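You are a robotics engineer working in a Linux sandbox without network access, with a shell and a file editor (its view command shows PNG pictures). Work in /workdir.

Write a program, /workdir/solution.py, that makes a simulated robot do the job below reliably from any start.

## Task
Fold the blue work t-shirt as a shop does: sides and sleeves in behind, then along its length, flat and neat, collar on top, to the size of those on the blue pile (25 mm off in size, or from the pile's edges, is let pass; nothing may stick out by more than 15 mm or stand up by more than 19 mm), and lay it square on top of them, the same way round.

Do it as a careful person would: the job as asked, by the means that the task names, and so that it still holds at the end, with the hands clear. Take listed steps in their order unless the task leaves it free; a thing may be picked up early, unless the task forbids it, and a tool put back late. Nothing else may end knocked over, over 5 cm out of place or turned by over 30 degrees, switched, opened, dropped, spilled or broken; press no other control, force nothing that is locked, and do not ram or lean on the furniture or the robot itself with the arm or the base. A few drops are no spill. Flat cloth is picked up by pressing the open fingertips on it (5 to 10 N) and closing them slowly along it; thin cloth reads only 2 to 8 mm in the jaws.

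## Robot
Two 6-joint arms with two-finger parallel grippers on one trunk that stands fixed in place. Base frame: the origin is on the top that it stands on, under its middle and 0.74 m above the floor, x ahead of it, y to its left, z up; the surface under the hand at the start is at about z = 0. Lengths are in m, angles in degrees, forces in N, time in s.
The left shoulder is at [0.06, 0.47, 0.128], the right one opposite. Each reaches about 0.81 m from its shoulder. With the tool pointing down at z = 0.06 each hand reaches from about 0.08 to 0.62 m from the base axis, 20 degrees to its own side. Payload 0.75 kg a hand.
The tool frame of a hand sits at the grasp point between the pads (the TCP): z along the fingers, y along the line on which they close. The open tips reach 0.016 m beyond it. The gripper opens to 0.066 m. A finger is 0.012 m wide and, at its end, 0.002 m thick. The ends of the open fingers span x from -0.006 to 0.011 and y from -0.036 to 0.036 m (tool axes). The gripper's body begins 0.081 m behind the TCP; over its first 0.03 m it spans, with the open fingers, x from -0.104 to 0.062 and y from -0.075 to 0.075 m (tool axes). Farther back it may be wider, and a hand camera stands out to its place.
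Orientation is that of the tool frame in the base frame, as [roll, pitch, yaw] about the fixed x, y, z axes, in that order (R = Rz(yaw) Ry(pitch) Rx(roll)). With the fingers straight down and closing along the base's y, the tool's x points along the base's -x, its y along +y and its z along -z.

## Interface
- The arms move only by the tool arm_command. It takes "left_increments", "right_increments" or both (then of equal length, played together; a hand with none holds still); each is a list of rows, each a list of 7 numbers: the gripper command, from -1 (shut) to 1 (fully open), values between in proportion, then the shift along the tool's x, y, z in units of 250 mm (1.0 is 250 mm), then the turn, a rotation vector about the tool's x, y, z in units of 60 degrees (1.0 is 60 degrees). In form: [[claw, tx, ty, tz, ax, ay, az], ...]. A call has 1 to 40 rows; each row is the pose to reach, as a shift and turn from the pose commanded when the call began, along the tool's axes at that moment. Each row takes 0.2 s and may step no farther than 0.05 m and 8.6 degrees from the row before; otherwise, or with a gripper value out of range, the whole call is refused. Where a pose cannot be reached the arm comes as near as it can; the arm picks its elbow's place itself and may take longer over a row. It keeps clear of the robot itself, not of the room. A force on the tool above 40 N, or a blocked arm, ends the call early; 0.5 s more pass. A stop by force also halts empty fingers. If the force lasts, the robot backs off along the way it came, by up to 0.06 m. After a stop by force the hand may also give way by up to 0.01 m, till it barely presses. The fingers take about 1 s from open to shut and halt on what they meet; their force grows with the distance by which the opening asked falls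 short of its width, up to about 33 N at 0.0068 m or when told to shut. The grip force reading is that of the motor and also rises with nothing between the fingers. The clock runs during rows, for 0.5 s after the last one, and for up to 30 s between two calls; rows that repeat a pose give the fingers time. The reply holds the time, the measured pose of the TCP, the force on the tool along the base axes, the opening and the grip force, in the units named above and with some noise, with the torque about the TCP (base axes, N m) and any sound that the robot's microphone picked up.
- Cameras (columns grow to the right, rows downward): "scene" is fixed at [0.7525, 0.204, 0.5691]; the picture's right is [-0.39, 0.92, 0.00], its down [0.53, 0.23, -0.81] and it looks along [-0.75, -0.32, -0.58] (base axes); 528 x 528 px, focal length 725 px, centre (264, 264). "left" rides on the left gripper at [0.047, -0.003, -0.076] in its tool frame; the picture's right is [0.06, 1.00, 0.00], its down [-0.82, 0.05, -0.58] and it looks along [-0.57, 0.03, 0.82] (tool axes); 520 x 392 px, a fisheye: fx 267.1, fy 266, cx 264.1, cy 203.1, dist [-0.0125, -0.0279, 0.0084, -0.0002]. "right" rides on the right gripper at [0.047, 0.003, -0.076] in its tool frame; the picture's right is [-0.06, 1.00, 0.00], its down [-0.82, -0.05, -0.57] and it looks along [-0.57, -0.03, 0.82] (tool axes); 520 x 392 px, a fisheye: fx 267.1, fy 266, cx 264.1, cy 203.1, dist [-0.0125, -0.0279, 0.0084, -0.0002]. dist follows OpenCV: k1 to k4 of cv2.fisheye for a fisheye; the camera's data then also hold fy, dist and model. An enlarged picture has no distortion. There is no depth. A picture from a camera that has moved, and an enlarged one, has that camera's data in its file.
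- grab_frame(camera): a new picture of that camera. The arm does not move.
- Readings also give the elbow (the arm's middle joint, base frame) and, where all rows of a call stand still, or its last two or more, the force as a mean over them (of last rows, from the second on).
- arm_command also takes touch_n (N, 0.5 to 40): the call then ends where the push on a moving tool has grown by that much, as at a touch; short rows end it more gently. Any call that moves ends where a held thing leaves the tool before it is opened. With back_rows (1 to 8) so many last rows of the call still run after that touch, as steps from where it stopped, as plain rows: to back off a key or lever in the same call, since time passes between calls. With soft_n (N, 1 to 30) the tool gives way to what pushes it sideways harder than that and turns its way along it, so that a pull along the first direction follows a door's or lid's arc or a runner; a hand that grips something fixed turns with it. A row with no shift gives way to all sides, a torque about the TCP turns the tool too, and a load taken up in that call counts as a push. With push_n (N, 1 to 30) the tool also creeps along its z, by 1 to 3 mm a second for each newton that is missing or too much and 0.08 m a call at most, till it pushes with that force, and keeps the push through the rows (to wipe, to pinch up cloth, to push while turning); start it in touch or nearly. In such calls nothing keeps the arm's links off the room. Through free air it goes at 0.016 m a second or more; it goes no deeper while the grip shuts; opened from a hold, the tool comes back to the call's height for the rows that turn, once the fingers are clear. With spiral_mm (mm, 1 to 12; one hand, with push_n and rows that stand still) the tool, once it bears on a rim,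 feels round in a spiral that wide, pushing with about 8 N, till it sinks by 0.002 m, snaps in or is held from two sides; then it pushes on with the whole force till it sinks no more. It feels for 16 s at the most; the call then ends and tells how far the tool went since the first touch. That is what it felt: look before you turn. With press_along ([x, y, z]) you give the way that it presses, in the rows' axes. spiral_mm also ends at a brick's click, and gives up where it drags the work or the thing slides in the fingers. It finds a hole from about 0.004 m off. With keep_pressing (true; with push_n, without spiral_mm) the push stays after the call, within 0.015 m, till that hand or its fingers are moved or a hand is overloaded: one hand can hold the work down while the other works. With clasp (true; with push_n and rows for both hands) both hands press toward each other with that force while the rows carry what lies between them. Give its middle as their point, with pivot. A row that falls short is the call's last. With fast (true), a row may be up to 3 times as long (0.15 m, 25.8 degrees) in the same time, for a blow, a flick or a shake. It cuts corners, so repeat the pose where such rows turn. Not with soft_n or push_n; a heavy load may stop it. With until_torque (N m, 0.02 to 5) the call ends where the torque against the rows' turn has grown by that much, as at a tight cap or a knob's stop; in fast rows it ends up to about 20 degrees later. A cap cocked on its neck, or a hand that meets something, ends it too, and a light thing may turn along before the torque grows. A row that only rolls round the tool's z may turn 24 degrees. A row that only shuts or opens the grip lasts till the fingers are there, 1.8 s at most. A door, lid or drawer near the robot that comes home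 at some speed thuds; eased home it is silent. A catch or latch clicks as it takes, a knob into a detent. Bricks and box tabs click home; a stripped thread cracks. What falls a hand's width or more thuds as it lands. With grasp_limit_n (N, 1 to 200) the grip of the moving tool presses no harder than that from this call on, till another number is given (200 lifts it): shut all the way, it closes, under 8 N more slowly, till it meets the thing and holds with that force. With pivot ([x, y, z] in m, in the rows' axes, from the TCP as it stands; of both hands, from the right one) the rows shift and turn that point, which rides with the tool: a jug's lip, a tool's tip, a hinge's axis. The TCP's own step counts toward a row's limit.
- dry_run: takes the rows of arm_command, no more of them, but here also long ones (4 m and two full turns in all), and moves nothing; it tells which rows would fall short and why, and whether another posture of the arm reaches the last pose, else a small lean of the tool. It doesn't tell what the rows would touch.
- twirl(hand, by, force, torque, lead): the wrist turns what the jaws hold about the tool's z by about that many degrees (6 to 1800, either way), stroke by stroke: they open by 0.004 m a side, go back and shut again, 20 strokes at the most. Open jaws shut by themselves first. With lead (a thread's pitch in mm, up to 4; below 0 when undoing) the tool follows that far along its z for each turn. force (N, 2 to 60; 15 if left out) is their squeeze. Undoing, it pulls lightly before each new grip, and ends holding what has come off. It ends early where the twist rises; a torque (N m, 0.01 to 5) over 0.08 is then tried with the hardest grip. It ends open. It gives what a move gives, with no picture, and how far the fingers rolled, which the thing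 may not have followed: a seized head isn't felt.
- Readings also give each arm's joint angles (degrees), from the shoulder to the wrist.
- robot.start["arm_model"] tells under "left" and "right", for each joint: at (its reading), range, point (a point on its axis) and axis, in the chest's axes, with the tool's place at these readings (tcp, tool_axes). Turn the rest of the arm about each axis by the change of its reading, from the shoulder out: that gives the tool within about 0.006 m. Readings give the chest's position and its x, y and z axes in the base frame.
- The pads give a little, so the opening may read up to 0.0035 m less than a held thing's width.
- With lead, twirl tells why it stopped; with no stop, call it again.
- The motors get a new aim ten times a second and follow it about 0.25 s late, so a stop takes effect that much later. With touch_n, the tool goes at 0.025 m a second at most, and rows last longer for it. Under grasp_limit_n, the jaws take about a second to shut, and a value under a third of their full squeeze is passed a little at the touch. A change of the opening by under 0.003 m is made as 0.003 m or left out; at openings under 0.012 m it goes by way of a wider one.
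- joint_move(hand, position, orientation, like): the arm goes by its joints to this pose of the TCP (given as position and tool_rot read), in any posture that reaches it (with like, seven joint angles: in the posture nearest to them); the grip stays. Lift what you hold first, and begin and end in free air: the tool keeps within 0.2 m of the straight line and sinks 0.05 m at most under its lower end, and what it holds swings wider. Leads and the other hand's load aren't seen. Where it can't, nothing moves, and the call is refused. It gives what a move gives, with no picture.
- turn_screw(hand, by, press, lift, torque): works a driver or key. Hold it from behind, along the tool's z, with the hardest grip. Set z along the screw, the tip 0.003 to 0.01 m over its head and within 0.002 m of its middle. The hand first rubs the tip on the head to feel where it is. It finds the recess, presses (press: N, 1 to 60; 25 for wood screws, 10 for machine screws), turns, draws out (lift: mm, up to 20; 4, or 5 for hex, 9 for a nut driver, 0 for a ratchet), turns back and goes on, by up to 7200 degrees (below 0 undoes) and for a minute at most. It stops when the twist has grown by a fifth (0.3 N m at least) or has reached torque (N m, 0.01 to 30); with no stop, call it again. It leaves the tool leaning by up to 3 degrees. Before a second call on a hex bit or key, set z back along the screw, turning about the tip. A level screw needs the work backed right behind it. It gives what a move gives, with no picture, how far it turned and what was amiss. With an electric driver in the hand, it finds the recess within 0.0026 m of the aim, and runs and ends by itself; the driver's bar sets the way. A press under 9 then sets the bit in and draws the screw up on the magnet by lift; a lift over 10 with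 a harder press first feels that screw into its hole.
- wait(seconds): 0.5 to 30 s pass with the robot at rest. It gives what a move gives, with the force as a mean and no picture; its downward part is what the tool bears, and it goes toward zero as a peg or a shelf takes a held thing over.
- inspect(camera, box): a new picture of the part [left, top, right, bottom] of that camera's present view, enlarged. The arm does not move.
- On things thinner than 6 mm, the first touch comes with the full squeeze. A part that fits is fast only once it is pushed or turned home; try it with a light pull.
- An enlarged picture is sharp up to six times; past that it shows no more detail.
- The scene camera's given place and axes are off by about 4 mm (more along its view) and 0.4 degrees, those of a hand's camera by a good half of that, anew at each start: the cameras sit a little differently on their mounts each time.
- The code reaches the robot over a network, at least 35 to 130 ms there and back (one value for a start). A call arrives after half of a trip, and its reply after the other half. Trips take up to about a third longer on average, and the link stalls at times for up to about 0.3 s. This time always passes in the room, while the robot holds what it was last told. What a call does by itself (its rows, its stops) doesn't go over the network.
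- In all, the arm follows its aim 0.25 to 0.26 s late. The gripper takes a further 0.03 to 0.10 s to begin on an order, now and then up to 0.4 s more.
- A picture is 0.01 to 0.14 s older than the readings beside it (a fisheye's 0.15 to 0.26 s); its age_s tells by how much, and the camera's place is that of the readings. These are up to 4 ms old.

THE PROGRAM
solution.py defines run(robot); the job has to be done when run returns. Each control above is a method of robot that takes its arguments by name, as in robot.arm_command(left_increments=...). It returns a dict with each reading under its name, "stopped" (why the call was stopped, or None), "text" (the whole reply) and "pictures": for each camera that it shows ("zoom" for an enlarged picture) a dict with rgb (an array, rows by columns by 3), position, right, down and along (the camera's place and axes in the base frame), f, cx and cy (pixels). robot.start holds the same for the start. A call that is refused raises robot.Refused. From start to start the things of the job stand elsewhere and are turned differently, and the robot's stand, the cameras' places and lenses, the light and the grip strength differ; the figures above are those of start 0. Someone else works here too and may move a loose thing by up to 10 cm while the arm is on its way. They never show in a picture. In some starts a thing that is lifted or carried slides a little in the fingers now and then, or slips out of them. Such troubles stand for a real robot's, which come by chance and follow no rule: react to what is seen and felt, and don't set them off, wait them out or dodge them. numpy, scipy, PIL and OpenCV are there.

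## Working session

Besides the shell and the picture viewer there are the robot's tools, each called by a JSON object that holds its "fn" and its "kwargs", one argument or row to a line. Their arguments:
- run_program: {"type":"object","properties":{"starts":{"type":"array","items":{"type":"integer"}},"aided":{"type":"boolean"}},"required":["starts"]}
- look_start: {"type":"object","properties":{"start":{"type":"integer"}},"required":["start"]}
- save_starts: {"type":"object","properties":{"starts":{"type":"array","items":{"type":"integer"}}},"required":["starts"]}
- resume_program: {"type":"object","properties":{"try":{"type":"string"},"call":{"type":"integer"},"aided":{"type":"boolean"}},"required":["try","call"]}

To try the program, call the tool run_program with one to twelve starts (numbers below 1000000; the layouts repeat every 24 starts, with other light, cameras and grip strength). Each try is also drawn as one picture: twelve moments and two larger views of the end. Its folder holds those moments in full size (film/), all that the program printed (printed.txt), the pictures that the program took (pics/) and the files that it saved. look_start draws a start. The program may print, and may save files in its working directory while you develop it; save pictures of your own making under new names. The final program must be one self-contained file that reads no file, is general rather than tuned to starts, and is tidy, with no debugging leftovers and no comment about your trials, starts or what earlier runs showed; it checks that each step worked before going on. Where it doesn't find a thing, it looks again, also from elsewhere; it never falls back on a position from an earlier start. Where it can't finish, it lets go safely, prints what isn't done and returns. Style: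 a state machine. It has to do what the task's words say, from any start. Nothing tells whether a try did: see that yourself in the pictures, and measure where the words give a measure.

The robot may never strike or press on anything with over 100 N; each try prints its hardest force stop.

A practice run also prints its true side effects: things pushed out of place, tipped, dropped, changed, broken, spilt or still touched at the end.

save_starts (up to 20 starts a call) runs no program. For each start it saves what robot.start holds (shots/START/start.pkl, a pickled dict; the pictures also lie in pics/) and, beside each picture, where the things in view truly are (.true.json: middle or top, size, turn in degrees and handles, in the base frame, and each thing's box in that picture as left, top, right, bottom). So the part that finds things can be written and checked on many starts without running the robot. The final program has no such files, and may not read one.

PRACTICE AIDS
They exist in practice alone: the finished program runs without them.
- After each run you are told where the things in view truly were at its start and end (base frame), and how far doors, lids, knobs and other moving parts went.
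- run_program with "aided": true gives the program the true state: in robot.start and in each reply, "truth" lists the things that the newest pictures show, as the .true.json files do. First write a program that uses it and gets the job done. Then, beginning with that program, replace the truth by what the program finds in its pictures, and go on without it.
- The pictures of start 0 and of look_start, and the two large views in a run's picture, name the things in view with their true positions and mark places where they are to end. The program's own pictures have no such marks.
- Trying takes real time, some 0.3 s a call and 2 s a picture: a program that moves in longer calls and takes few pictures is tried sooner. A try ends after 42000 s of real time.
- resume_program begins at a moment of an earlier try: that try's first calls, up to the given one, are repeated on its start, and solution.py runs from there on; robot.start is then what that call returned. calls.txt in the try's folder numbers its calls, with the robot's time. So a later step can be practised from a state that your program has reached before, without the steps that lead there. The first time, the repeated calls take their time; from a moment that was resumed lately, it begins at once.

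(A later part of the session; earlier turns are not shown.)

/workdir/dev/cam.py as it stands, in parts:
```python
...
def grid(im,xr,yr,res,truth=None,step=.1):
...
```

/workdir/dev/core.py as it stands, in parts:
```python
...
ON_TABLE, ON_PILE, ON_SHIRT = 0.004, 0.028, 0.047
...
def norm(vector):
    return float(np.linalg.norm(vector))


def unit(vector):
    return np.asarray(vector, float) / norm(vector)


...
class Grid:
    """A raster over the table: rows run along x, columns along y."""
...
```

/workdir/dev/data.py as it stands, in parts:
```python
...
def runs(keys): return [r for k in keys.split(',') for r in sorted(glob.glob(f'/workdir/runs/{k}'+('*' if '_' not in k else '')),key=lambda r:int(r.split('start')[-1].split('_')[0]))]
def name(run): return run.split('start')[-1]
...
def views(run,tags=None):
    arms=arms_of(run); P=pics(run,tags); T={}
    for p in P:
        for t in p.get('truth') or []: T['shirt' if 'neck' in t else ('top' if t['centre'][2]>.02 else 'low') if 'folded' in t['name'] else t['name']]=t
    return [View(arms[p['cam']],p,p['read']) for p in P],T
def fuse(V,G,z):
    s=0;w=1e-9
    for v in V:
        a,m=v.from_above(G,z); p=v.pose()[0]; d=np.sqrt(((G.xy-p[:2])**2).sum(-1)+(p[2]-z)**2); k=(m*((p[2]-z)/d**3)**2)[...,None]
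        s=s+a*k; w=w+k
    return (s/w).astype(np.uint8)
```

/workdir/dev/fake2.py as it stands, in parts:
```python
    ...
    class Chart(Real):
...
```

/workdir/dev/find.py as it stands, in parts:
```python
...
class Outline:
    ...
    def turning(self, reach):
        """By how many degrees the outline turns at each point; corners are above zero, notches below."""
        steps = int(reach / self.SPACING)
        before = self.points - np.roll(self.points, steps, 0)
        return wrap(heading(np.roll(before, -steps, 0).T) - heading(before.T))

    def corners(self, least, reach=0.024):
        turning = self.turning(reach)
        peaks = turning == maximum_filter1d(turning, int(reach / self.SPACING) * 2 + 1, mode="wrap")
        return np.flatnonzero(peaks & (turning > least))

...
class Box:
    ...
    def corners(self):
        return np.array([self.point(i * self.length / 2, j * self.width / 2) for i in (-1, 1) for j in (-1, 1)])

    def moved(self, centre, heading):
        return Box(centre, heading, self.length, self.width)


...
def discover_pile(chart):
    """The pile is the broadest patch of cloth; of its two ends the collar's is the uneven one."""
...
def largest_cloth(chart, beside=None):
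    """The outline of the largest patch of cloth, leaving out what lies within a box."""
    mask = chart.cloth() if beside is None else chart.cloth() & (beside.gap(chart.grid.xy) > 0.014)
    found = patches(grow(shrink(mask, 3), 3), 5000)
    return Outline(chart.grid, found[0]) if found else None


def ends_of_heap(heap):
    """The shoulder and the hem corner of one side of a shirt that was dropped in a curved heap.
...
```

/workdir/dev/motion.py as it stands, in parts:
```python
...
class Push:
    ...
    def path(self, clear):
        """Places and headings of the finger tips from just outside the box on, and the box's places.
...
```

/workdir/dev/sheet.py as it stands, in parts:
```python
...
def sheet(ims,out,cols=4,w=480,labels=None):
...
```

```bash
cd /workdir && cat dev/core.py
```

```text
import cv2
import numpy as np
from scipy.ndimage import gaussian_filter1d, maximum_filter1d
from scipy.optimize import least_squares
from scipy.spatial.transform import Rotation

LEFT, RIGHT = "left", "right"
HANDS = (LEFT, RIGHT)
BLUE = 0.185
OPEN = 0.066
TOLERANCE = 0.025

# The work t-shirt, lying flat.
NECK_WIDTH, HEM_WIDTH = 0.158, 0.455
NECK_TO_CORNER, SHOULDER_TO_CORNER, SHOULDER_TO_HEM = 0.69, 0.605, 0.66
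STRIP_WIDTH = 0.266  # with its sides folded in; it spreads to the pile's width as it is laid down
PILE_HEIGHT, SHIRT_TOP = 0.039, 0.053
ON_TABLE, ON_PILE, ON_SHIRT = 0.004, 0.028, 0.047


# ---------------------------------------------------------------- geometry

def rot_y(degrees):
    c, s = np.cos(np.radians(degrees)), np.sin(np.radians(degrees))
    return np.array([[c, 0, s], [0, 1, 0], [-s, 0, c]])


def rot_z(degrees):
    c, s = np.cos(np.radians(degrees)), np.sin(np.radians(degrees))
    return np.array([[c, -s, 0], [s, c, 0], [0, 0, 1]])


def heading(vector):
    return np.degrees(np.arctan2(vector[1], vector[0]))


def direction(degrees):
    return np.array([np.cos(np.radians(degrees)), np.sin(np.radians(degrees))])


def wrap(degrees):
    return (degrees + 180) % 360 - 180


def norm(vector):
    return float(np.linalg.norm(vector))


def unit(vector):
    return np.asarray(vector, float) / norm(vector)


def at(xy, z):
    return np.array([xy[0], xy[1], z], float)


def lean(tilt, toward):
    """The turn that makes downward fingers point a little toward a heading."""
    return rot_z(toward) @ rot_y(-tilt) @ rot_z(-toward)


def tool(yaw, tilt=0.0, toward=0.0):
    """Fingers down, camera facing `yaw`, then leaned."""
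    return lean(tilt, toward) @ rot_z(yaw) @ np.diag([-1.0, 1.0, -1.0])


def tip_offset(axes):
    """From the TCP to the point between the finger tips that touches a level surface first."""
    corners = np.array([[-0.005, 0, 0.016], [0.006, 0, 0.016]]) @ axes.T
    weights = np.exp(-(corners[:, 2] - corners[:, 2].min()) / 0.001)
    return weights @ corners / weights.sum()


class Arm:
    """Kinematics of one arm, with the errors of its joint readings and of its camera's mount and colours."""

    UPPER, FORE, HAND, SAG = np.hypot(0.3, 0.06), 0.3, 0.2, 0.012
    CRANK = np.degrees(np.arctan2(0.06, 0.3))
    LOWEST = np.array([-175, -60, CRANK + 10, -175, 12, -175])
    HIGHEST = np.array([175, 70, 178, 175, 126, 175])

    def __init__(self, name, start):
        self.name = name
        self.sign = 1 if name == RIGHT else -1
        self.shoulder = np.add(start["chest position"], start["arm_model"][name]["point"][1])
        self.offsets = np.zeros(6)
        self.mount = np.zeros(6)
        self.cast = -0.05

    def joints(self, reading):
        return np.array(reading[self.name + "_joint angles"])[[0, 1, 3, 4, 5, 6]]

    def forward(self, q):
        base = rot_z(self.sign * q[0])
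        fore = base @ rot_y(q[1] + q[2])
        axes = fore @ rot_z(self.sign * q[3]) @ rot_y(q[4]) @ rot_z(self.sign * q[5])
        elbow = self.shoulder + (base @ rot_y(q[1] + self.CRANK))[:, 2] * self.UPPER
        return elbow + fore[:, 2] * self.FORE + axes[:, 2] * self.HAND, axes

    def inverse(self, place, axes):
        """Joint angles for a pose; the arm is stretched toward one that is out of reach."""
        wrist = place - axes[:, 2] * self.HAND - self.shoulder
        cosine = (wrist @ wrist - self.UPPER ** 2 - self.FORE ** 2) / (2 * self.UPPER * self.FORE)
        bend = np.arccos(np.clip(cosine, -1, 1))
        pitch = np.degrees(np.arctan2(norm(wrist[:2]), wrist[2])
                           - np.arctan2(self.FORE * np.sin(bend), self.UPPER + self.FORE * np.cos(bend)))
        rest = (rot_z(heading(wrist)) @ rot_y(pitch + np.degrees(bend))).T @ axes
        return np.array([self.sign * heading(wrist), pitch - self.CRANK, np.degrees(bend) + self.CRANK,
                         self.sign * heading(rest[:, 2]), np.degrees(np.arccos(np.clip(rest[2, 2], -1, 1))),
                         self.sign * heading([-rest[2, 0], rest[2, 1]])])

    def overreach(self, place, axes):
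        """How far the wrist, which is aimed high to make up for its sag, lies beyond the arm's length."""
        return norm(place - axes[:, 2] * self.HAND + [0, 0, self.SAG] - self.shoulder) - self.UPPER - self.FORE

    def room(self, place, axes):
        """Degrees left to the nearest joint limit; below zero the pose is out of reach."""
        q = self.inverse(place, axes) - self.offsets
        return min((q - self.LOWEST).min(), (self.HIGHEST - q).min()) - 1000 * max(self.overreach(place, axes), 0)

    def elbow_out(self, tip, axes):
        """How far the elbow stands out sideways beyond the shoulder."""
        q = np.radians(self.inverse(tip - tip_offset(axes), axes)[:2] + [0, self.CRANK])
        return -self.UPPER * np.sin(q[0]) * np.sin(q[1])

    def motor_pose(self, place, axes):
        """The pose that the motors read when the tool truly has the given one."""
        return self.forward(self.inverse(place, axes) - self.offsets)

    def within_reach(self, place, axes):
        """The pose, leaned away from the shoulder where the arm is too short for it."""
        for _ in range(40):
            if self.overreach(place, axes) < -0.002:
                break
            axes = Rotation.from_rotvec(0.02 * np.cross(axes[:, 2], unit(place - self.shoulder))).as_matrix() @ axes
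        return place, axes

    def corrected(self, q, place, axes):
        """The true pose of something that rides on the tool and is read at the given pose."""
        read_place, read_axes = self.forward(q)
        true_place, true_axes = self.forward(q + self.offsets)
        turn = true_axes @ read_axes.T
        return true_place + turn @ (place - read_place), turn @ axes

    def radius(self, xy):
        return norm(np.asarray(xy)[:2] - self.shoulder[:2])

    def azimuth(self, xy):
        return heading(np.asarray(xy)[:2] - self.shoulder[:2])

    def first_in_reach(self, tip, options, spare):
        """The tips' place and the first of the tool's axes that get there with room to spare in the joints."""
        tip = np.array(tip, float)
        return tip, max(options, key=lambda axes: min(self.room(tip - tip_offset(axes), axes), spare))

    def leaning_out(self, tip, axes):
        """The tips' place and the given tool, leaned outward as far as it takes to get there."""
        return self.first_in_reach(tip, [lean(tilt, self.azimuth(tip)) @ axes for tilt in range(0, 61, 2)], 6)

    def reaching(self, tip, yaw=None, toward=None, least=0, spare=20):
        """The tips' place and the most upright tool that gets there."""
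        outward = self.azimuth(tip)
        most = int(np.interp(tip[2], (0.0, 0.15), (48, 90)))
        return self.first_in_reach(tip, [
            tool(outward if yaw is None else yaw, tilt, outward if toward is None else toward)
            for tilt in range(least, most + 1, 2)], spare)


# ------------------------------------------------------------------ vision

class Grid:
    """A raster over the table: rows run along x, columns along y."""

    def __init__(self, x_range, y_range, cell):
        self.origin, self.cell = np.array([x_range[0], y_range[0]]), cell
        self.xy = np.stack(np.meshgrid(np.arange(*x_range, cell), np.arange(*y_range, cell), indexing="ij"), -1)

    def to_world(self, pixels):
        return self.origin + np.asarray(pixels, float)[..., ::-1] * self.cell

    def sample(self, image, xy):
        index = np.rint((np.asarray(xy) - self.origin) / self.cell).astype(int)
        index = np.clip(index, 0, np.array(image.shape[:2]) - 1)
        return image[index[..., 0], index[..., 1]]


def disc(radius):
    return cv2.getStructuringElement(cv2.MORPH_ELLIPSE, (2 * radius + 1, 2 * radius + 1))


def grow(mask, radius):
    return cv2.dilate(mask.astype(np.uint8), disc(radius)) > 0


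def shrink(mask, radius):
    return cv2.erode(mask.astype(np.uint8), disc(radius)) > 0


class View:
    """A picture of a hand camera, placed by the calibrated arm."""

    FIELD = 262

    def __init__(self, arm, picture, reading):
        self.arm, self.q = arm, arm.joints(reading)
        self.rgb = np.asarray(picture["rgb"])
        self.read_place = np.array(picture["position"], float)
        self.read_axes = np.array([picture["right"], picture["down"], picture["along"]], float).T
        self.focal = np.array([picture["f"], picture["fy"]])
        self.centre = np.array([picture["cx"], picture["cy"]]) - 0.5
        self.dist = np.array(picture["dist"])
        self.clear = self._clear_of_fingers(reading[arm.name + "_gripper_width"])

    def _clear_of_fingers(self, opening):
        rows, columns = np.mgrid[:self.rgb.shape[0], :self.rgb.shape[1]]
        u, v = columns - self.centre[0], rows - self.centre[1]
        side = np.abs(u - (0.06 * v + 2) * self.arm.sign * 0.5)
        tip = 1250 * opening
        fingers = (side > tip - 16 + 0.15 * (v + 55)) & (v > -66 + 0.3 * np.clip(side - tip, 0, 130))
        return (np.hypot(u, v) < self.FIELD) & ~fingers

    def pose(self):
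        mount = self.arm.mount
        return self.arm.corrected(self.q, self.read_place + self.read_axes @ mount[3:],
                                  self.read_axes @ Rotation.from_rotvec(mount[:3]).as_matrix())

    def _spread(self, angle):
        return np.polyval(np.r_[self.dist[::-1], 1], angle ** 2)

    def project(self, xy, z):
        place, axes = self.pose()
        seen = (xy - place[:2]) @ axes[:2] + (z - place[2]) * axes[2]
        across = np.hypot(seen[..., 0], seen[..., 1]) + 1e-9
        angle = np.minimum(np.arctan2(across, seen[..., 2]), 1.3)
        return self.centre + self.focal * seen[..., :2] * (angle * self._spread(angle) / across)[..., None]

    def rays(self, pixels):
        """Unit rays in the camera's own axes."""
        flat = (pixels - self.centre) / self.focal
        radius = angle = np.linalg.norm(flat, axis=-1) + 1e-9
        for _ in range(8):
            angle = radius / self._spread(angle)
        return np.column_stack([flat * (np.sin(angle) / radius)[:, None], np.cos(angle)])

    def from_above(self, grid, z):
        """The picture laid onto the plane at height z, and where it is valid."""
        pixels = self.project(grid.xy, z).astype(np.float32)
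        valid = cv2.remap(self.clear.astype(np.uint8), pixels, None, cv2.INTER_NEAREST) > 0
        return cv2.remap(self.rgb, pixels, None, cv2.INTER_LINEAR), valid


def blueness(rgb):
    rgb = rgb.astype(np.float32)
    return (rgb[..., 2] - rgb[..., 0]) / (rgb[..., 2] + rgb[..., 0] + 20)


def balance_colours(views):
    """Takes each camera's colour cast from the light table top."""
    for arm in {view.arm for view in views}:
        pixels = np.concatenate([view.rgb[view.clear][::7] for view in views if view.arm is arm])
        light = pixels.max(-1)
        arm.cast = float(np.median(blueness(pixels[(light > 0.8 * np.percentile(light, 85)) & (light < 252)])))


class Chart:
    """What several views show on the plane at height z, each weighted by its sharpness there."""

    GRID = Grid((0.04, 0.68), (-0.88, 0.88), 0.002)

    def __init__(self, views, z, grid=GRID):
        self.grid = grid
        cloth, bare, dark = (np.zeros(grid.xy.shape[:2]) for _ in range(3))
        for view in views:
            rgb, valid = view.from_above(grid, z)
            place = view.pose()[0]
            height = place[2] - z
            weight = valid * height / (((grid.xy - place[:2]) ** 2).sum(-1) + height ** 2) ** 1.5
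            blue = blueness(rgb) - view.arm.cast > BLUE
            lit = rgb.max(-1) > 0.4 * np.percentile(view.rgb.max(-1)[view.clear], 85)
            cloth += weight * blue
            bare += weight * (lit & ~blue)
            dark += weight * ~(lit | blue)
        self.share = cloth / (cloth + bare + 1e-9)
        self.seen = cloth + bare > 0.5
        self.dark = dark > cloth + bare

    def cloth(self, agreement=0.7):
        return grow(shrink(shrink(grow(self.seen & (self.share > agreement), 3), 3), 2), 2)


class Calibration:
    """Finds the arms' joint errors from features that several views of the table share."""

    GRID = Grid((-0.08, 0.64), (-0.8, 0.8), 0.0015)
    PLANE = 0.015
    SPREAD = np.tile(np.r_[1.5, 0.5, 0.5, 3, 3, 3, [0.004] * 3, [0.002] * 3], 2)

    def __init__(self, arms, views):
        self.arms, self.views = arms, views

    def solve(self):
        """Sets the errors in the arms; returns the fewest good matches that an arm has."""
        errors = np.concatenate([np.r_[arm.offsets, arm.mount] for arm in self.arms]) / self.SPREAD
        for gate, scales in ((0.12, (0.02, 0.005, 0.002)), (0.02, (0.002, 0.001))):
            self._match(gate)
            if len(self.bare) < 20:
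                return 0
            for scale in scales:
                errors = least_squares(self._residuals, errors, args=(scale,), max_nfev=12).x
            self._apply(errors)
        good = np.abs(self._misses()[0]) < 0.002
        owner = np.array([view.arm.name for view in self.views])[self.pairs]
        return min(int((good & (owner == arm.name).any(1)).sum()) for arm in self.arms)

    def _apply(self, errors):
        for arm, own in zip(self.arms, (errors * self.SPREAD).reshape(2, 12)):
            arm.offsets, arm.mount = own[:6], own[6:]

    def _features(self, view):
        rgb, valid = view.from_above(self.GRID, self.PLANE)
        grey = np.log(cv2.cvtColor(rgb, cv2.COLOR_RGB2GRAY).astype(np.float32) + 12) * valid
        mean = cv2.blur(grey, (61, 61)) / (cv2.blur(valid.astype(np.float32), (61, 61)) + 1e-3)
        image = (128 + 127 * np.tanh(3 * (grey - mean) * valid)).astype(np.uint8)
        sift = cv2.SIFT_create(2500, contrastThreshold=0.006)
        found = {point.pt: point for point in sift.detect(image, shrink(valid, 6).astype(np.uint8))
                 if point.size > 3}
        for point in found.values():
            point.angle = 0
        points, descriptors = sift.compute(image, list(found.values()))
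        if not points:
            return None
        xy = self.GRID.to_world([point.pt for point in points])
        bare = self.GRID.sample(~grow(valid & (blueness(rgb) - view.arm.cast > BLUE), 16), xy)
        return xy, view.rays(view.project(xy, self.PLANE)), descriptors, bare

    def _match(self, gate):
        features = [self._features(view) for view in self.views]
        usable = [i for i, found in enumerate(features) if found is not None]
        pairs, rays, bare = [], [], []
        for i, j in ((i, j) for i in usable for j in usable if j < i):
            (xy_a, rays_a, text_a, bare_a), (xy_b, rays_b, text_b, bare_b) = features[i], features[j]
            cost = (text_a ** 2).sum(1)[:, None] + (text_b ** 2).sum(1) - 2 * text_a @ text_b.T
            cost[np.hypot(xy_a[:, :1] - xy_b[:, 0], xy_a[:, 1:] - xy_b[:, 1]) > gate] = 1e6
            a, b = np.arange(len(cost)), cost.argmin(1)
            best, mutual = cost[a, b], cost.argmin(0)[b] == a
            cost[a, b] = 1e6
            keep = mutual & (best < 0.64 * cost.min(1)) & (best < 230 ** 2)
            a, b = a[keep], b[keep]
            if gate > 0.05 and len(a) >= 10:
                keep = cv2.estimateAffine2D(xy_a[a] * 1000, xy_b[b] * 1000, ransacReprojThreshold=10)[1]
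                a, b = a[keep.ravel() > 0], b[keep.ravel() > 0]
            if len(a) >= 10:
                pairs += [(i, j)] * len(a)
                rays += zip(rays_a[a], rays_b[b])
                bare += list(bare_a[a] & bare_b[b])
        self.pairs, self.rays, self.bare = np.array(pairs), np.array(rays), np.array(bare)

    def _misses(self):
        """By what angle each pair of rays misses, and how far off the table's plane they meet."""
        places, axes = (np.array(part)[self.pairs] for part in zip(*(view.pose() for view in self.views)))
        rays = np.einsum("nkij,nkj->nki", axes, self.rays)
        lengths = -places[..., 2] / rays[..., 2]
        base = places[:, 1] - places[:, 0]
        normal = np.cross(base, rays[:, 0] + rays[:, 1])
        normal /= np.linalg.norm(normal, axis=1, keepdims=True) + 1e-9
        apart = (places + rays * lengths[..., None])[..., :2]
        along = np.cross(normal, [0, 0, 1])[:, :2]
        return (((rays[:, 0] - rays[:, 1]) * normal).sum(1),
                ((apart[:, 0] - apart[:, 1]) * along).sum(1) * (-rays[..., 2] / lengths).min(1) * self.bare)

    def _residuals(self, errors, scale):
        self._apply(errors)
        misses = np.concatenate(self._misses()) / scale
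        return np.r_[0.4 * np.sign(misses) * np.sqrt(np.log1p(misses ** 2)), errors]
```

```bash
cd /workdir && ls runs | tail -40; cat runs/051_start743/printed.txt | head -30; grep -v '^REL' runs/051_start743/log.txt | cut -c1-220 | head -60; ls runs/051_start743 | head -60; cat dev/ed.py; cat dev/fz.py
```

```text
040_start717
040_start719
040_start720
040_start722
040_start724
040_start725
040_start727
041_start712
042_start712
043_start712
044_start728
044_start729
044_start730
044_start731
044_start732
044_start733
044_start734
044_start735
044_start736
044_start737
044_start738
044_start739
045_start734
046_start734
047_start729
048_start729
049_start734
050_start729
051_start740
051_start741
051_start742
051_start743
051_start744
051_start745
051_start746
051_start747
051_start748
051_start749
051_start750
051_start751
Stopped: the shirt's shoulder or corner was not found
Not done: folding the shirt and laying it on the pile; putting the pile back in its place
variant none
## survey
[1 t=1.8 real=1] survey L[0.273 0.382 0.343] F[ 1  0 -6] w0.0660 R[ 0.274 -0.382  0.347] F[7 2 5] w0.0660 
[4 t=4.3 real=4] survey L[0.38  0.219 0.283] F[-8  6 -7] w0.0660 R[ 0.377 -0.22   0.285] F[-7 -7 -7] w0.0660 
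[7 t=7.6 real=7] survey L[0.244 0.197 0.335] F[ 5 -7  6] w0.0660 R[ 0.245 -0.197  0.334] F[6 7 5] w0.0660 
[10 t=9.7 real=9] survey L[0.256 0.221 0.197] F[ 4 -5  2] w0.0660 R[ 0.258 -0.223  0.197] F[4 5 3] w0.0660 
[13 t=12.8 real=12] survey L[0.417 0.181 0.213] F[-9  8 -5] w0.0660 R[ 0.416 -0.178  0.211] F[-9 -7 -6] w0.0660 
[16 t=14.8 real=15] survey L[0.318 0.224 0.408] F[ 0  1 -6] w0.0660 R[ 0.319 -0.225  0.409] F[ 0 -1 -6] w0.0660 
[19 t=17.1 real=18] survey L[0.436 0.398 0.276] F[-9  2 -5] w0.0660 R[ 0.44  -0.398  0.278] F[-5 -1 -1] w0.0660 
[22 t=19.8 real=21] survey L[0.479 0.399 0.188] F[1 0 4] w0.0660 R[ 0.478 -0.401  0.189] F[1 1 4] w0.0660 
[25 t=23.3 real=24] survey L[0.319 0.397 0.414] F[ 0  0 -6] w0.0660 R[ 0.319 -0.397  0.415] F[ 0  0 -6] w0.0660 
[28 t=28.4 real=28] survey L[0.458 0.4   0.253] F[-9  2 -4] w0.0660 R[ 0.458 -0.402  0.256] F[-10  -3  -5] w0.0660 
## pile {'centre': [0.337, 0.209], 'heading': -8.022, 'length': 0.348, 'width': 0.275} -0.82
## advance_pile
[31 t=50.1 real=140] advancepile L[0.115 0.184 0.057] F[ 1 -2  4] w0.0660 
[32 t=52.3 real=158] advancepile L[0.181 0.182 0.035] F[-4  6  3] w0.0660 
[33 t=53.9 real=160] advancepile L[0.148 0.193 0.171] F[-1  0 -5] w0.0660 
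## plan [0.362 0.209] -6.056
[34 t=56.4 real=162] plan L[0.461 0.301 0.305] F[-11   5  -9] w0.0660 
## advance_pile
## slide_heap
[36 t=61.3 real=168] slideheap R[ 0.488 -0.09   0.046] F[2 1 3] w0.0400 
[37 t=63.1 real=202] slideheap R[ 0.45  -0.03   0.019] F[ -7 -11   4] w0.0400 
[38 t=64.1 real=223] slideheap R[ 0.437 -0.031  0.063] F[ 1  0 -4] w0.0400 
[39 t=65.8 real=235] slideheap R[ 0.434 -0.033  0.223] F[4 6 0] w0.0400 
[40 t=68.1 real=236] slideheap L[0.28  0.123 0.304] F[-7  9 -8] w0.0660 R[ 0.408 -0.238  0.299] F[10  6  5] w0.0660 
[43 t=70.2 real=239] slideheap R[ 0.347 -0.423  0.307] F[7 1 6] w0.0660 
[45 t=72.4 real=241] slideheap R[ 0.399 -0.177  0.3  ] F[-10 -10  -9] w0.0660 
[47 t=74.0 real=243] slideheap L[0.222 0.177 0.345] F[ 5 -9  6] w0.0660 R[ 0.344 -0.234  0.34 ] F[7 8 7] w0.0660 
[50 t=76.2 real=246] slideheap L[0.221 0.179 0.342] F[ 3 -7  4] w0.0660 R[ 0.402 -0.361  0.342] F[-6 -1 -6] w0.0660 
[53 t=77.7 real=248] slideheap R[ 0.407 -0.422  0.344] F[11  2  8] w0.0660 
[55 t=79.8 real=250] slideheap L[0.278 0.066 0.233] F[-6 10 -5] w0.0660 R[ 0.403 -0.487  0.231] F[10  0  4] w0.0660 
[58 t=82.1 real=253] slideheap L[0.463 0.185 0.235] F[-13   8  -8] w0.0660 R[ 0.341 -0.244  0.232] F[-6 -6 -5] w0.0660 
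[61 t=84.9 real=256] slideheap L[0.219 0.004 0.231] F[-6 13 -7] w0.0660 R[ 0.516 -0.539  0.23 ] F[-13   1  -6] w0.0660 
[64 t=87.2 real=259] slideheap R[ 0.517 -0.298  0.23 ] F[-13  -5  -7] w0.0660 
[66 t=89.4 real=261] slideheap R[ 0.52  -0.541  0.232] F[-13   2  -6] w0.0660 
[68 t=91.3 real=263] slideheap R[ 0.341 -0.488  0.231] F[ 7 -1  2] w0.0660 
[70 t=92.6 real=265] slideheap L[0.219 0.004 0.259] F[-5 15 -7] w0.0660 R[ 0.338 -0.489  0.261] F[-6  0 -4] w0.0660 
[71 t=95.5 real=267] slideheap L[0.318 0.42  0.31 ] F[ 3  0 -2] w0.0660 R[ 0.324 -0.426  0.312] F[-2  0 -4] w0.0660 
calls.txt
cast.pk
film
film.png
hist.pkl
log.txt
p001_survey_left.pkl
p002_survey_right.pkl
p003_survey_left.pkl
p004_survey_right.pkl
p005_survey_left.pkl
p006_survey_right.pkl
p007_survey_left.pkl
p008_survey_right.pkl
p009_survey_left.pkl
p010_survey_right.pkl
p011_survey_left.pkl
p012_survey_right.pkl
p013_survey_left.pkl
p014_survey_right.pkl
p015_survey_left.pkl
p016_survey_right.pkl
p017_survey_left.pkl
p018_survey_right.pkl
p019_survey_left.pkl
p020_survey_right.pkl
p021_plan_left.pkl
p022_slideheap_right.pkl
p023_slideheap_left.pkl
p024_slideheap_right.pkl
p025_slideheap_right.pkl
p026_slideheap_right.pkl
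p027_slideheap_left.pkl
p028_slideheap_right.pkl
p029_slideheap_left.pkl
p030_slideheap_right.pkl
p031_slideheap_right.pkl
p032_slideheap_left.pkl
p033_slideheap_right.pkl
p034_slideheap_left.pkl
p035_slideheap_right.pkl
p036_slideheap_left.pkl
p037_slideheap_right.pkl
p038_slideheap_right.pkl
p039_slideheap_right.pkl
pics
printed.txt
s000_survey.pk
s030_advance_pile.pk
s030_pile.pk
s033_plan.pk
s035_advance_pile.pk
s035_slide_heap.pk
solution.py
def sub(path,a,b):
    s=open(path).read(); assert s.count(a)==1,(path,a,s.count(a)); open(path,'w').write(s.replace(a,b))
def between(path,a,b,new):
    s=open(path).read(); assert s.count(a)==1,(path,a,s.count(a)); i=s.index(a); j=s.index(b,i) if b else len(s); open(path,'w').write(s[:i]+new+s[j:])
C='/workdir/dev/core.py'; F='/workdir/dev/find.py'; M='/workdir/dev/motion.py'; J='/workdir/dev/job.py'
"""python dev/fz.py runs tags cols w x0 x1 y0 y1 z : fused hand-camera orthos"""
import sys; sys.path.insert(0,'/workdir/dev')
from data import *
a=sys.argv[1:]; r=[float(x) for x in a[4:]]; w=int(a[3]); res=(r[3]-r[2])/w; ims=[];L=[]
for run in runs(a[0]):
    for tag in a[1].split(','):
        V,T=views(run,tag)
        if V: ims.append(cam.grid(np.clip(fuse(V,Grid(r[:2],r[2:4],res),r[4])*1.25,0,255).astype(np.uint8),r[:2],r[2:4],res,list(T.values()))); L.append(name(run)+' '+tag)
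sheet(ims,'/workdir/viz/s.png',int(a[2]),w,L)
```

```bash
cd /workdir && cat dev/data.py; cat dev/xres2.py; grep -l "## slide_heap" runs/*/log.txt | tr '\n' ' '; python dev/fz.py 051_start743 survey,slideheap 1 1100 0.05 0.65 -0.65 0.45 0.004
```

```text
import sys,glob,pickle,time,os; sys.path.insert(0,'/workdir/dev')
from find import *
import cam
from sheet import sheet
np.set_printoptions(precision=3,suppress=True,linewidth=200)
ST=pickle.load(open('/workdir/shots/218/start.pkl','rb'))
def runs(keys): return [r for k in keys.split(',') for r in sorted(glob.glob(f'/workdir/runs/{k}'+('*' if '_' not in k else '')),key=lambda r:int(r.split('start')[-1].split('_')[0]))]
def name(run): return run.split('start')[-1]
def pics(run,tags=None,cams=HANDS):
    fs=[f for f in sorted(glob.glob(run+'/p*.pkl')) if f[:-4].split('_')[-1] in cams and (tags is None or os.path.basename(f).split('_')[1] in tags.split(','))]
    return [pickle.load(open(f,'rb')) for f in fs]
def arms_of(run):
    arms={h:Arm(h,ST) for h in HANDS}
    cal=pickle.load(open(run+'/cal.pk','rb')) if os.path.exists(run+'/cal.pk') else pickle.load(open(sorted(glob.glob(run+'/p*.pkl'))[-1],'rb'))['cal']
    for h,(o,m) in cal.items(): arms[h].offsets,arms[h].mount=o,m
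    f=run+'/cast.pk'
    if not os.path.exists(f):
        balance_colours([View(arms[p['cam']],p,p['read']) for p in pics(run,'survey')]); pickle.dump({h:a.cast for h,a in arms.items()},open(f,'wb'))
    for h,c in pickle.load(open(f,'rb')).items(): arms[h].cast=c
    return arms
def views(run,tags=None):
    arms=arms_of(run); P=pics(run,tags); T={}
    for p in P:
        for t in p.get('truth') or []: T['shirt' if 'neck' in t else ('top' if t['centre'][2]>.02 else 'low') if 'folded' in t['name'] else t['name']]=t
    return [View(arms[p['cam']],p,p['read']) for p in P],T
def fuse(V,G,z):
    s=0;w=1e-9
    for v in V:
        a,m=v.from_above(G,z); p=v.pose()[0]; d=np.sqrt(((G.xy-p[:2])**2).sum(-1)+(p[2]-z)**2); k=(m*((p[2]-z)/d**3)**2)[...,None]
        s=s+a*k; w=w+k
    return (s/w).astype(np.uint8)
# resume harness for aided dev runs; appended to a dev build
import glob
def setup(robot,src,state):
    ST=pickle.load(open('/workdir/shots/218/start.pkl','rb')); r=Rec(robot); first=r.wait(seconds=.5); sc=r.grab_frame(camera='scene'); r.start={**ST,**first,'pictures':sc['pictures']}
    job=Job(r); r.hands=job.hands; d=f'/workdir/runs/{src}'
    arrays,boxes,job.hands.aim,job.hands.claw,cal,job.scout.y_range=pickle.load(open(f'{d}/{state}.pk','rb'))
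    vars(job).update(arrays,**{k:Box(**v) for k,v in boxes.items()})
    for h,(o,m) in cal.items(): job.arm[h].offsets,job.arm[h].mount=o,m
    cast=pickle.load(open(d+'/cast.pk','rb')); pickle.dump(cast,open('cast.pk','wb'))
    for h,c in cast.items(): job.arm[h].cast=c
    job.print_place=np.array([.036,.001]); job.undone.append('pile back'); log('variant resume')
    return job,r
def rep(job,r,tag,sweep=False):
    r.scene(tag); 
    if sweep:
        c=job.pile.centre
        for h,spots in((RIGHT,((-.14,-.09),(-.02,-.1),(.1,-.09))),(LEFT,((-.14,.09),(-.02,.1),(.1,.09),(-.04,0)))):
            job.hands.make_way(h,[c])
            for d in spots:
                job.hands.move({h:job.arm[h].reaching(at(c+d,.23),0,spare=8)},rest=1,openings={h:OPEN}); job.hands.look(h)
        job.hands.move(job.pair(c,.18,90,.25))
    else: job.hands.look(LEFT)
    rel(r)
runs/024_start25/log.txt runs/024_start38/log.txt runs/024_start41/log.txt runs/024_start47/log.txt runs/024_start74/log.txt runs/025_start171/log.txt runs/025_start218/log.txt runs/026_start481/log.txt runs/026_start482/log.txt runs/026_start483/log.txt runs/026_start506/log.txt runs/026_start507/log.txt runs/027_start530/log.txt runs/027_start531/log.txt runs/027_start541/log.txt runs/027_start554/log.txt runs/027_start555/log.txt runs/027_start578/log.txt runs/027_start579/log.txt runs/031_start614/log.txt runs/031_start617/log.txt runs/031_start623/log.txt runs/033_start625/log.txt runs/033_start626/log.txt runs/033_start627/log.txt runs/033_start637/log.txt runs/034_start641/log.txt runs/034_start647/log.txt runs/034_start649/log.txt runs/034_start650/log.txt runs/034_start651/log.txt runs/035_start661/log.txt runs/035_start662/log.txt runs/036_start665/log.txt runs/036_start671/log.txt runs/036_start673/log.txt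 runs/036_start674/log.txt runs/036_start675/log.txt runs/037_start685/log.txt runs/037_start686/log.txt runs/038_start689/log.txt runs/038_start695/log.txt runs/038_start697/log.txt runs/038_start698/log.txt runs/038_start699/log.txt runs/044_start733/log.txt runs/044_start734/log.txt runs/044_start737/log.txt runs/051_start743/log.txt runs/051_start745/log.txt runs/051_start746/log.txt runs/051_start747/log.txt 
```

View /workdir/viz/s.png

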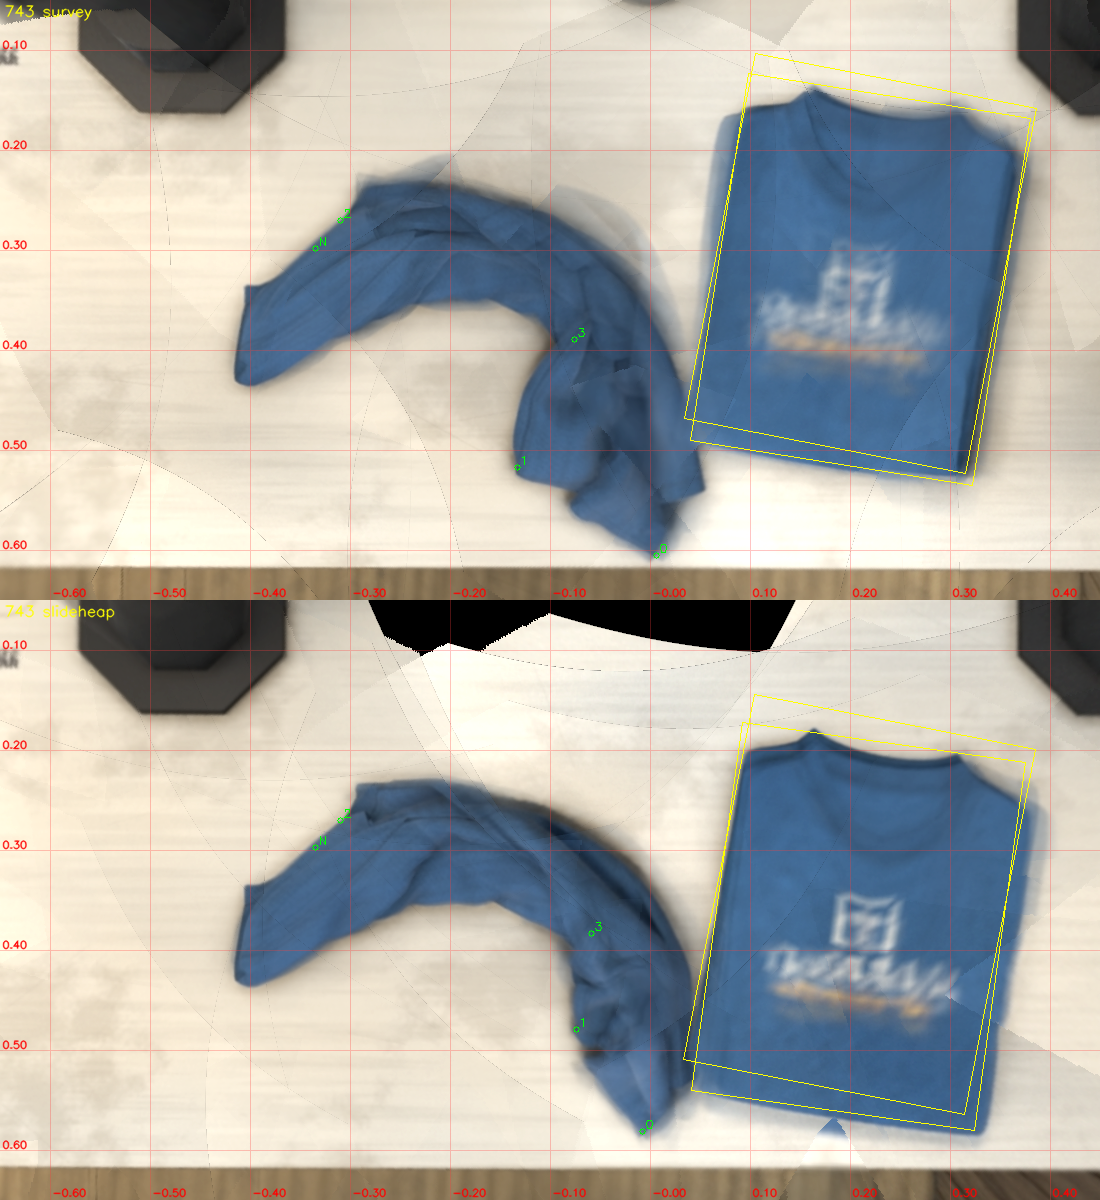

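```bash
cd /workdir && cat > dev/sl.py <<'E'
import sys; sys.path.insert(0,'/workdir/dev')
from data import *
ims=[];L=[]
for run in runs(sys.argv[1]):
    V,T=views(run,'slideheap')
    if not V or 'shirt' not in T: continue
    V0,T0=views(run,'survey')
    c=np.array(T['shirt']['own_corners'][1])[:2]; c0=np.array(T0['shirt']['own_corners'][1])[:2]
    r=[c[0]-.15,c[0]+.15,c[1]-.15,c[1]+.15]; res=.3/300
    im=cam.grid(np.clip(fuse(V[:3],Grid(r[:2],r[2:4],res),.004)*1.25,0,255).astype(np.uint8),r[:2],r[2:4],res,[T['shirt']])
    ims.append(im); L.append('%s L%d r%.3f>%.3f'%(name(run),int(name(run))%24,norm(c0-[.06,.47]),norm(c-[.06,.47])))
sheet(ims,'/workdir/viz/s.png',6,300,L)
E
python dev/sl.py 034,035,036,037,038,044,051
```

```text
(no output)
```

View /workdir/viz/s.png

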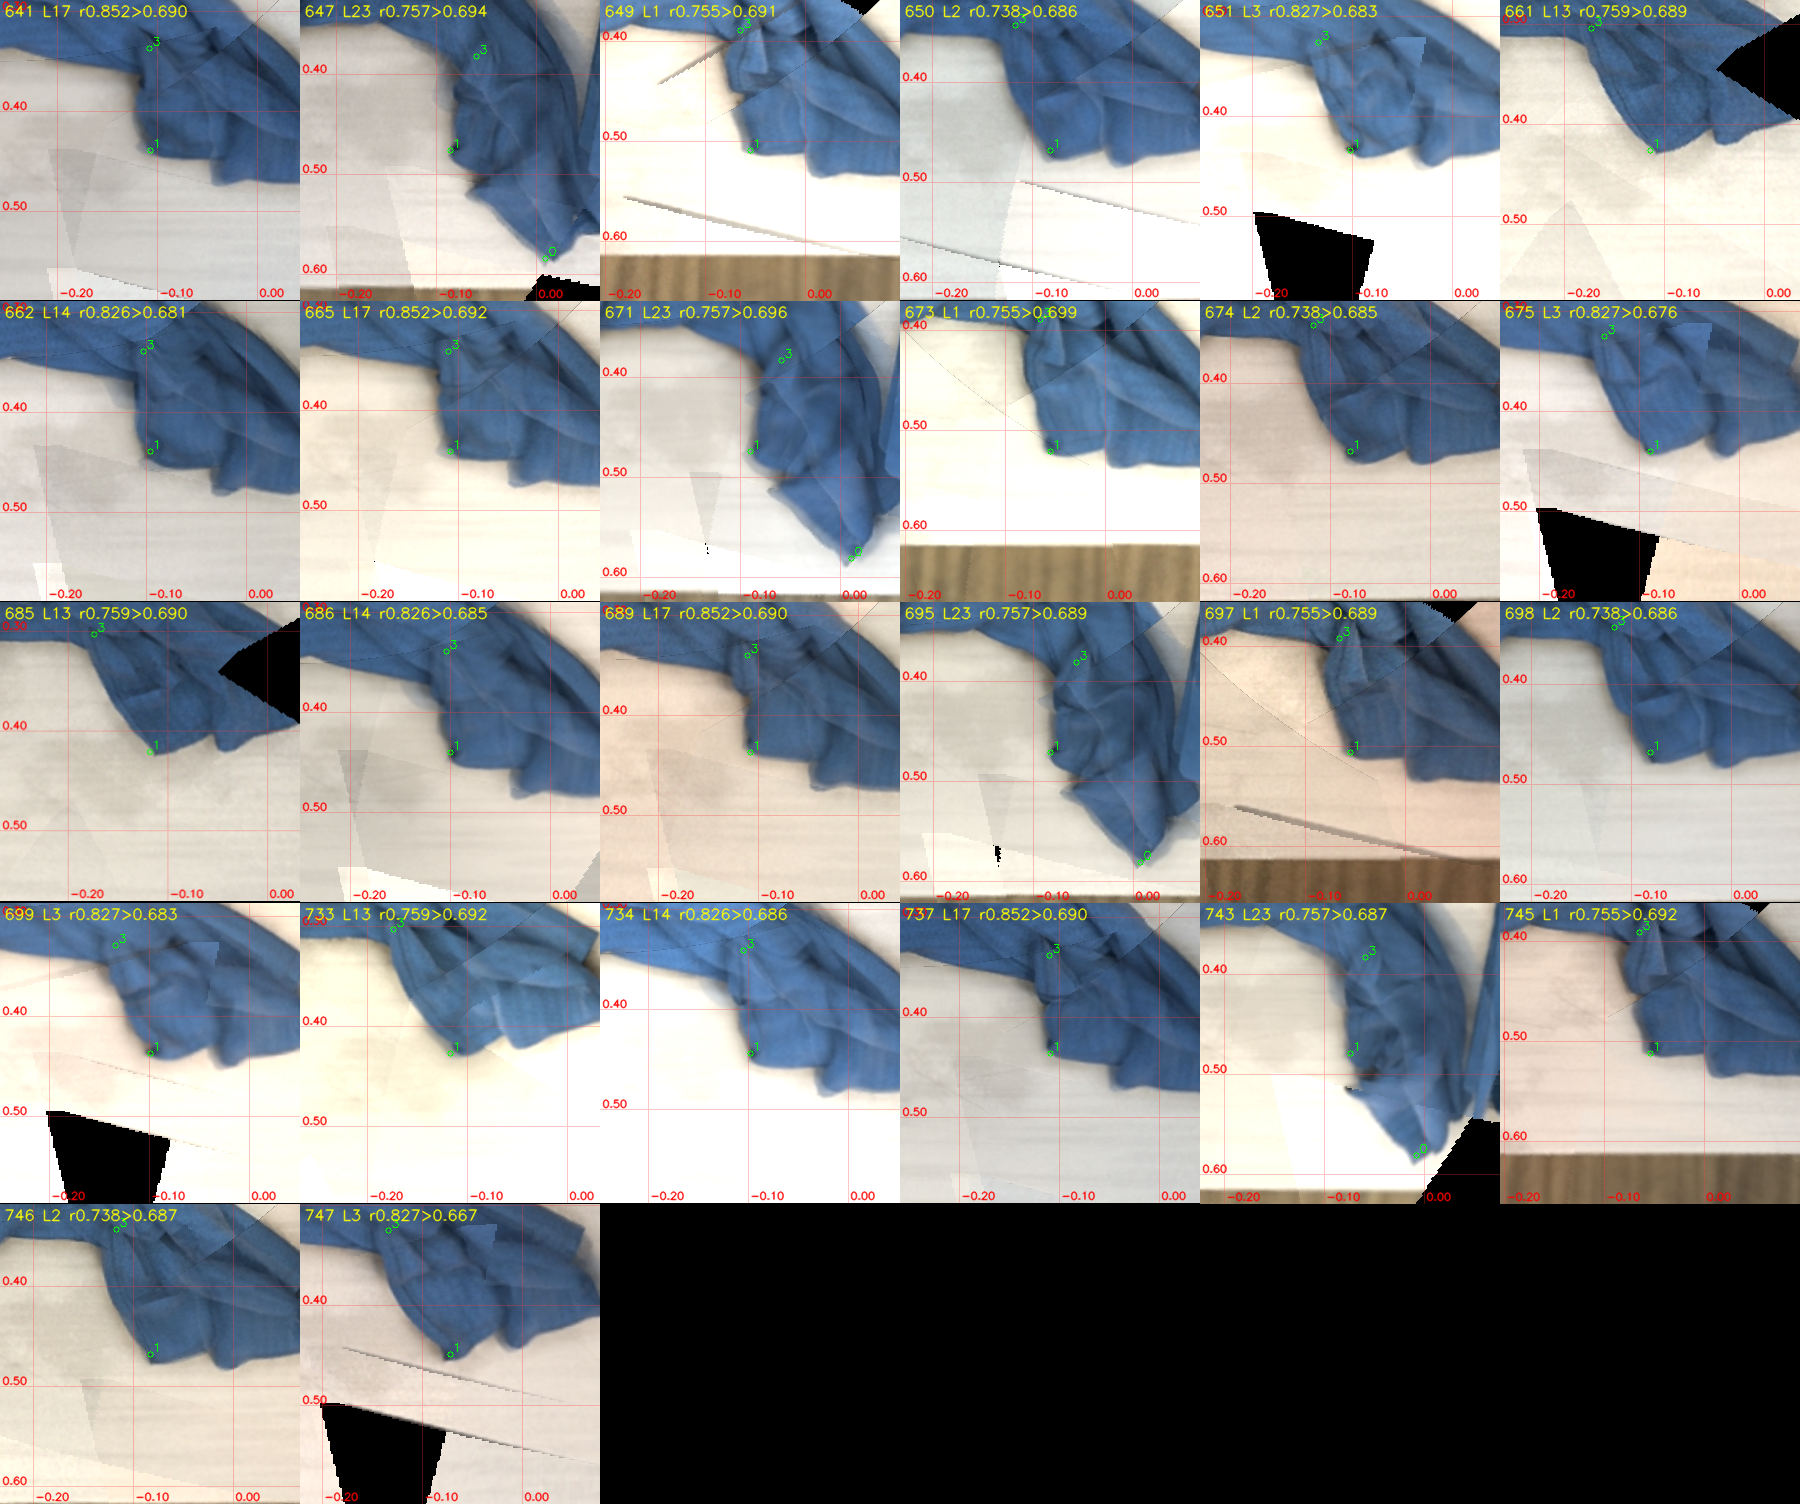

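```bash
cd /workdir && diff -q dev/job.py dev/old051/job.py; diff -q dev/find.py dev/old051/find.py; cat > dev/sl2.py <<'E'
import sys; sys.path.insert(0,'/workdir/dev')
from data import *
from multiprocessing import Pool
def one(run):
    V,T=views(run,'slideheap')
    if not V or 'shirt' not in T: return None
    V0,T0=views(run,'survey'); pile=discover_pile(Chart(V0,ON_PILE)); heap=largest_cloth(Chart(V0,ON_TABLE),pile); S,C=ends_of_heap(heap)
    sh=np.array([.06,.47]); shift=unit(sh-C)*(norm(C-sh)-.68)
    if 'top' in T: pile=pile.moved(pile.centre+np.subtract(T['top']['centre'],T0['top']['centre'])[:2],pile.heading)
    o=largest_cloth(Chart(V[:4],ON_TABLE),pile); c=np.array(T['shirt']['own_corners'][1])[:2]
    out=name(run)+' L%d '%(int(name(run))%24)
    for p,t in((C+shift,c),(S+shift/4,None)):
        k=o.corners(12); d=np.linalg.norm(o.points[k]-p,axis=1); tu=o.turning(.024)[k]
        out+=' | '+' '.join('(d%.0f t%.0f%s)'%(d[i]*1000,tu[i],'' if t is None else ' e%.0f'%(1000*norm(o.points[k[i]]-t))) for i in np.argsort(d) if d[i]<.07)
    return out
with Pool(8) as p:
    for s in p.map(one,runs(sys.argv[1])):
        if s: print(s)
E
python dev/sl2.py 034,035,036,037,038,044,051
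```

```text
641 L17  | (d24 t25 e47) (d24 t57 e3) | (d44 t69)
647 L23  | (d15 t65 e7) (d47 t45 e53) | (d17 t81)
649 L1  | (d13 t65 e7) (d65 t33 e76) | (d18 t82)
650 L2  | (d14 t54 e10) (d61 t17 e66) | (d13 t78)
651 L3  | (d30 t54 e8) | (d40 t68)
661 L13  | (d20 t50 e11) | (d18 t76)
662 L14  | (d21 t47 e13) | (d40 t71)
665 L17  | (d17 t15 e44) (d30 t51 e7) | (d45 t71)
671 L23  | (d16 t65 e10) (d42 t35 e56) | (d17 t83)
673 L1  | (d23 t68 e4) (d66 t23 e86) | (d19 t77)
674 L2  | (d18 t52 e13) (d28 t13 e32) | (d13 t76)
675 L3  | (d39 t49 e5) | (d40 t70)
685 L13  | (d10 t54 e8) | (d17 t74)
686 L14  | (d13 t64 e5) | (d37 t74)
689 L17  | (d17 t63 e7) | (d44 t71)
695 L23  | (d10 t64 e9) (d42 t38 e52) | (d18 t79)
697 L1  | (d10 t57 e6) (d63 t21 e69) | (d19 t77)
698 L2  | (d15 t59 e9) (d60 t27 e65) | (d13 t81)
699 L3  | (d7 t20 e33) (d35 t52 e13) | (d40 t70)
733 L13  | (d18 t61 e16) (d28 t13 e35) | (d16 t81)
734 L14  | (d17 t60 e5) | (d37 t71)
737 L17  | (d19 t60 e4) | (d45 t72)
743 L23  | (d7 t19 e1) (d41 t26 e40) | (d19 t84)
745 L1  | (d13 t69 e4) (d68 t35 e81) | (d18 t82)
746 L2  | (d13 t53 e7) (d62 t14 e66) | (d14 t84)
747 L3  | (d29 t14 e82) (d59 t79 e6) | (d39 t67)
```

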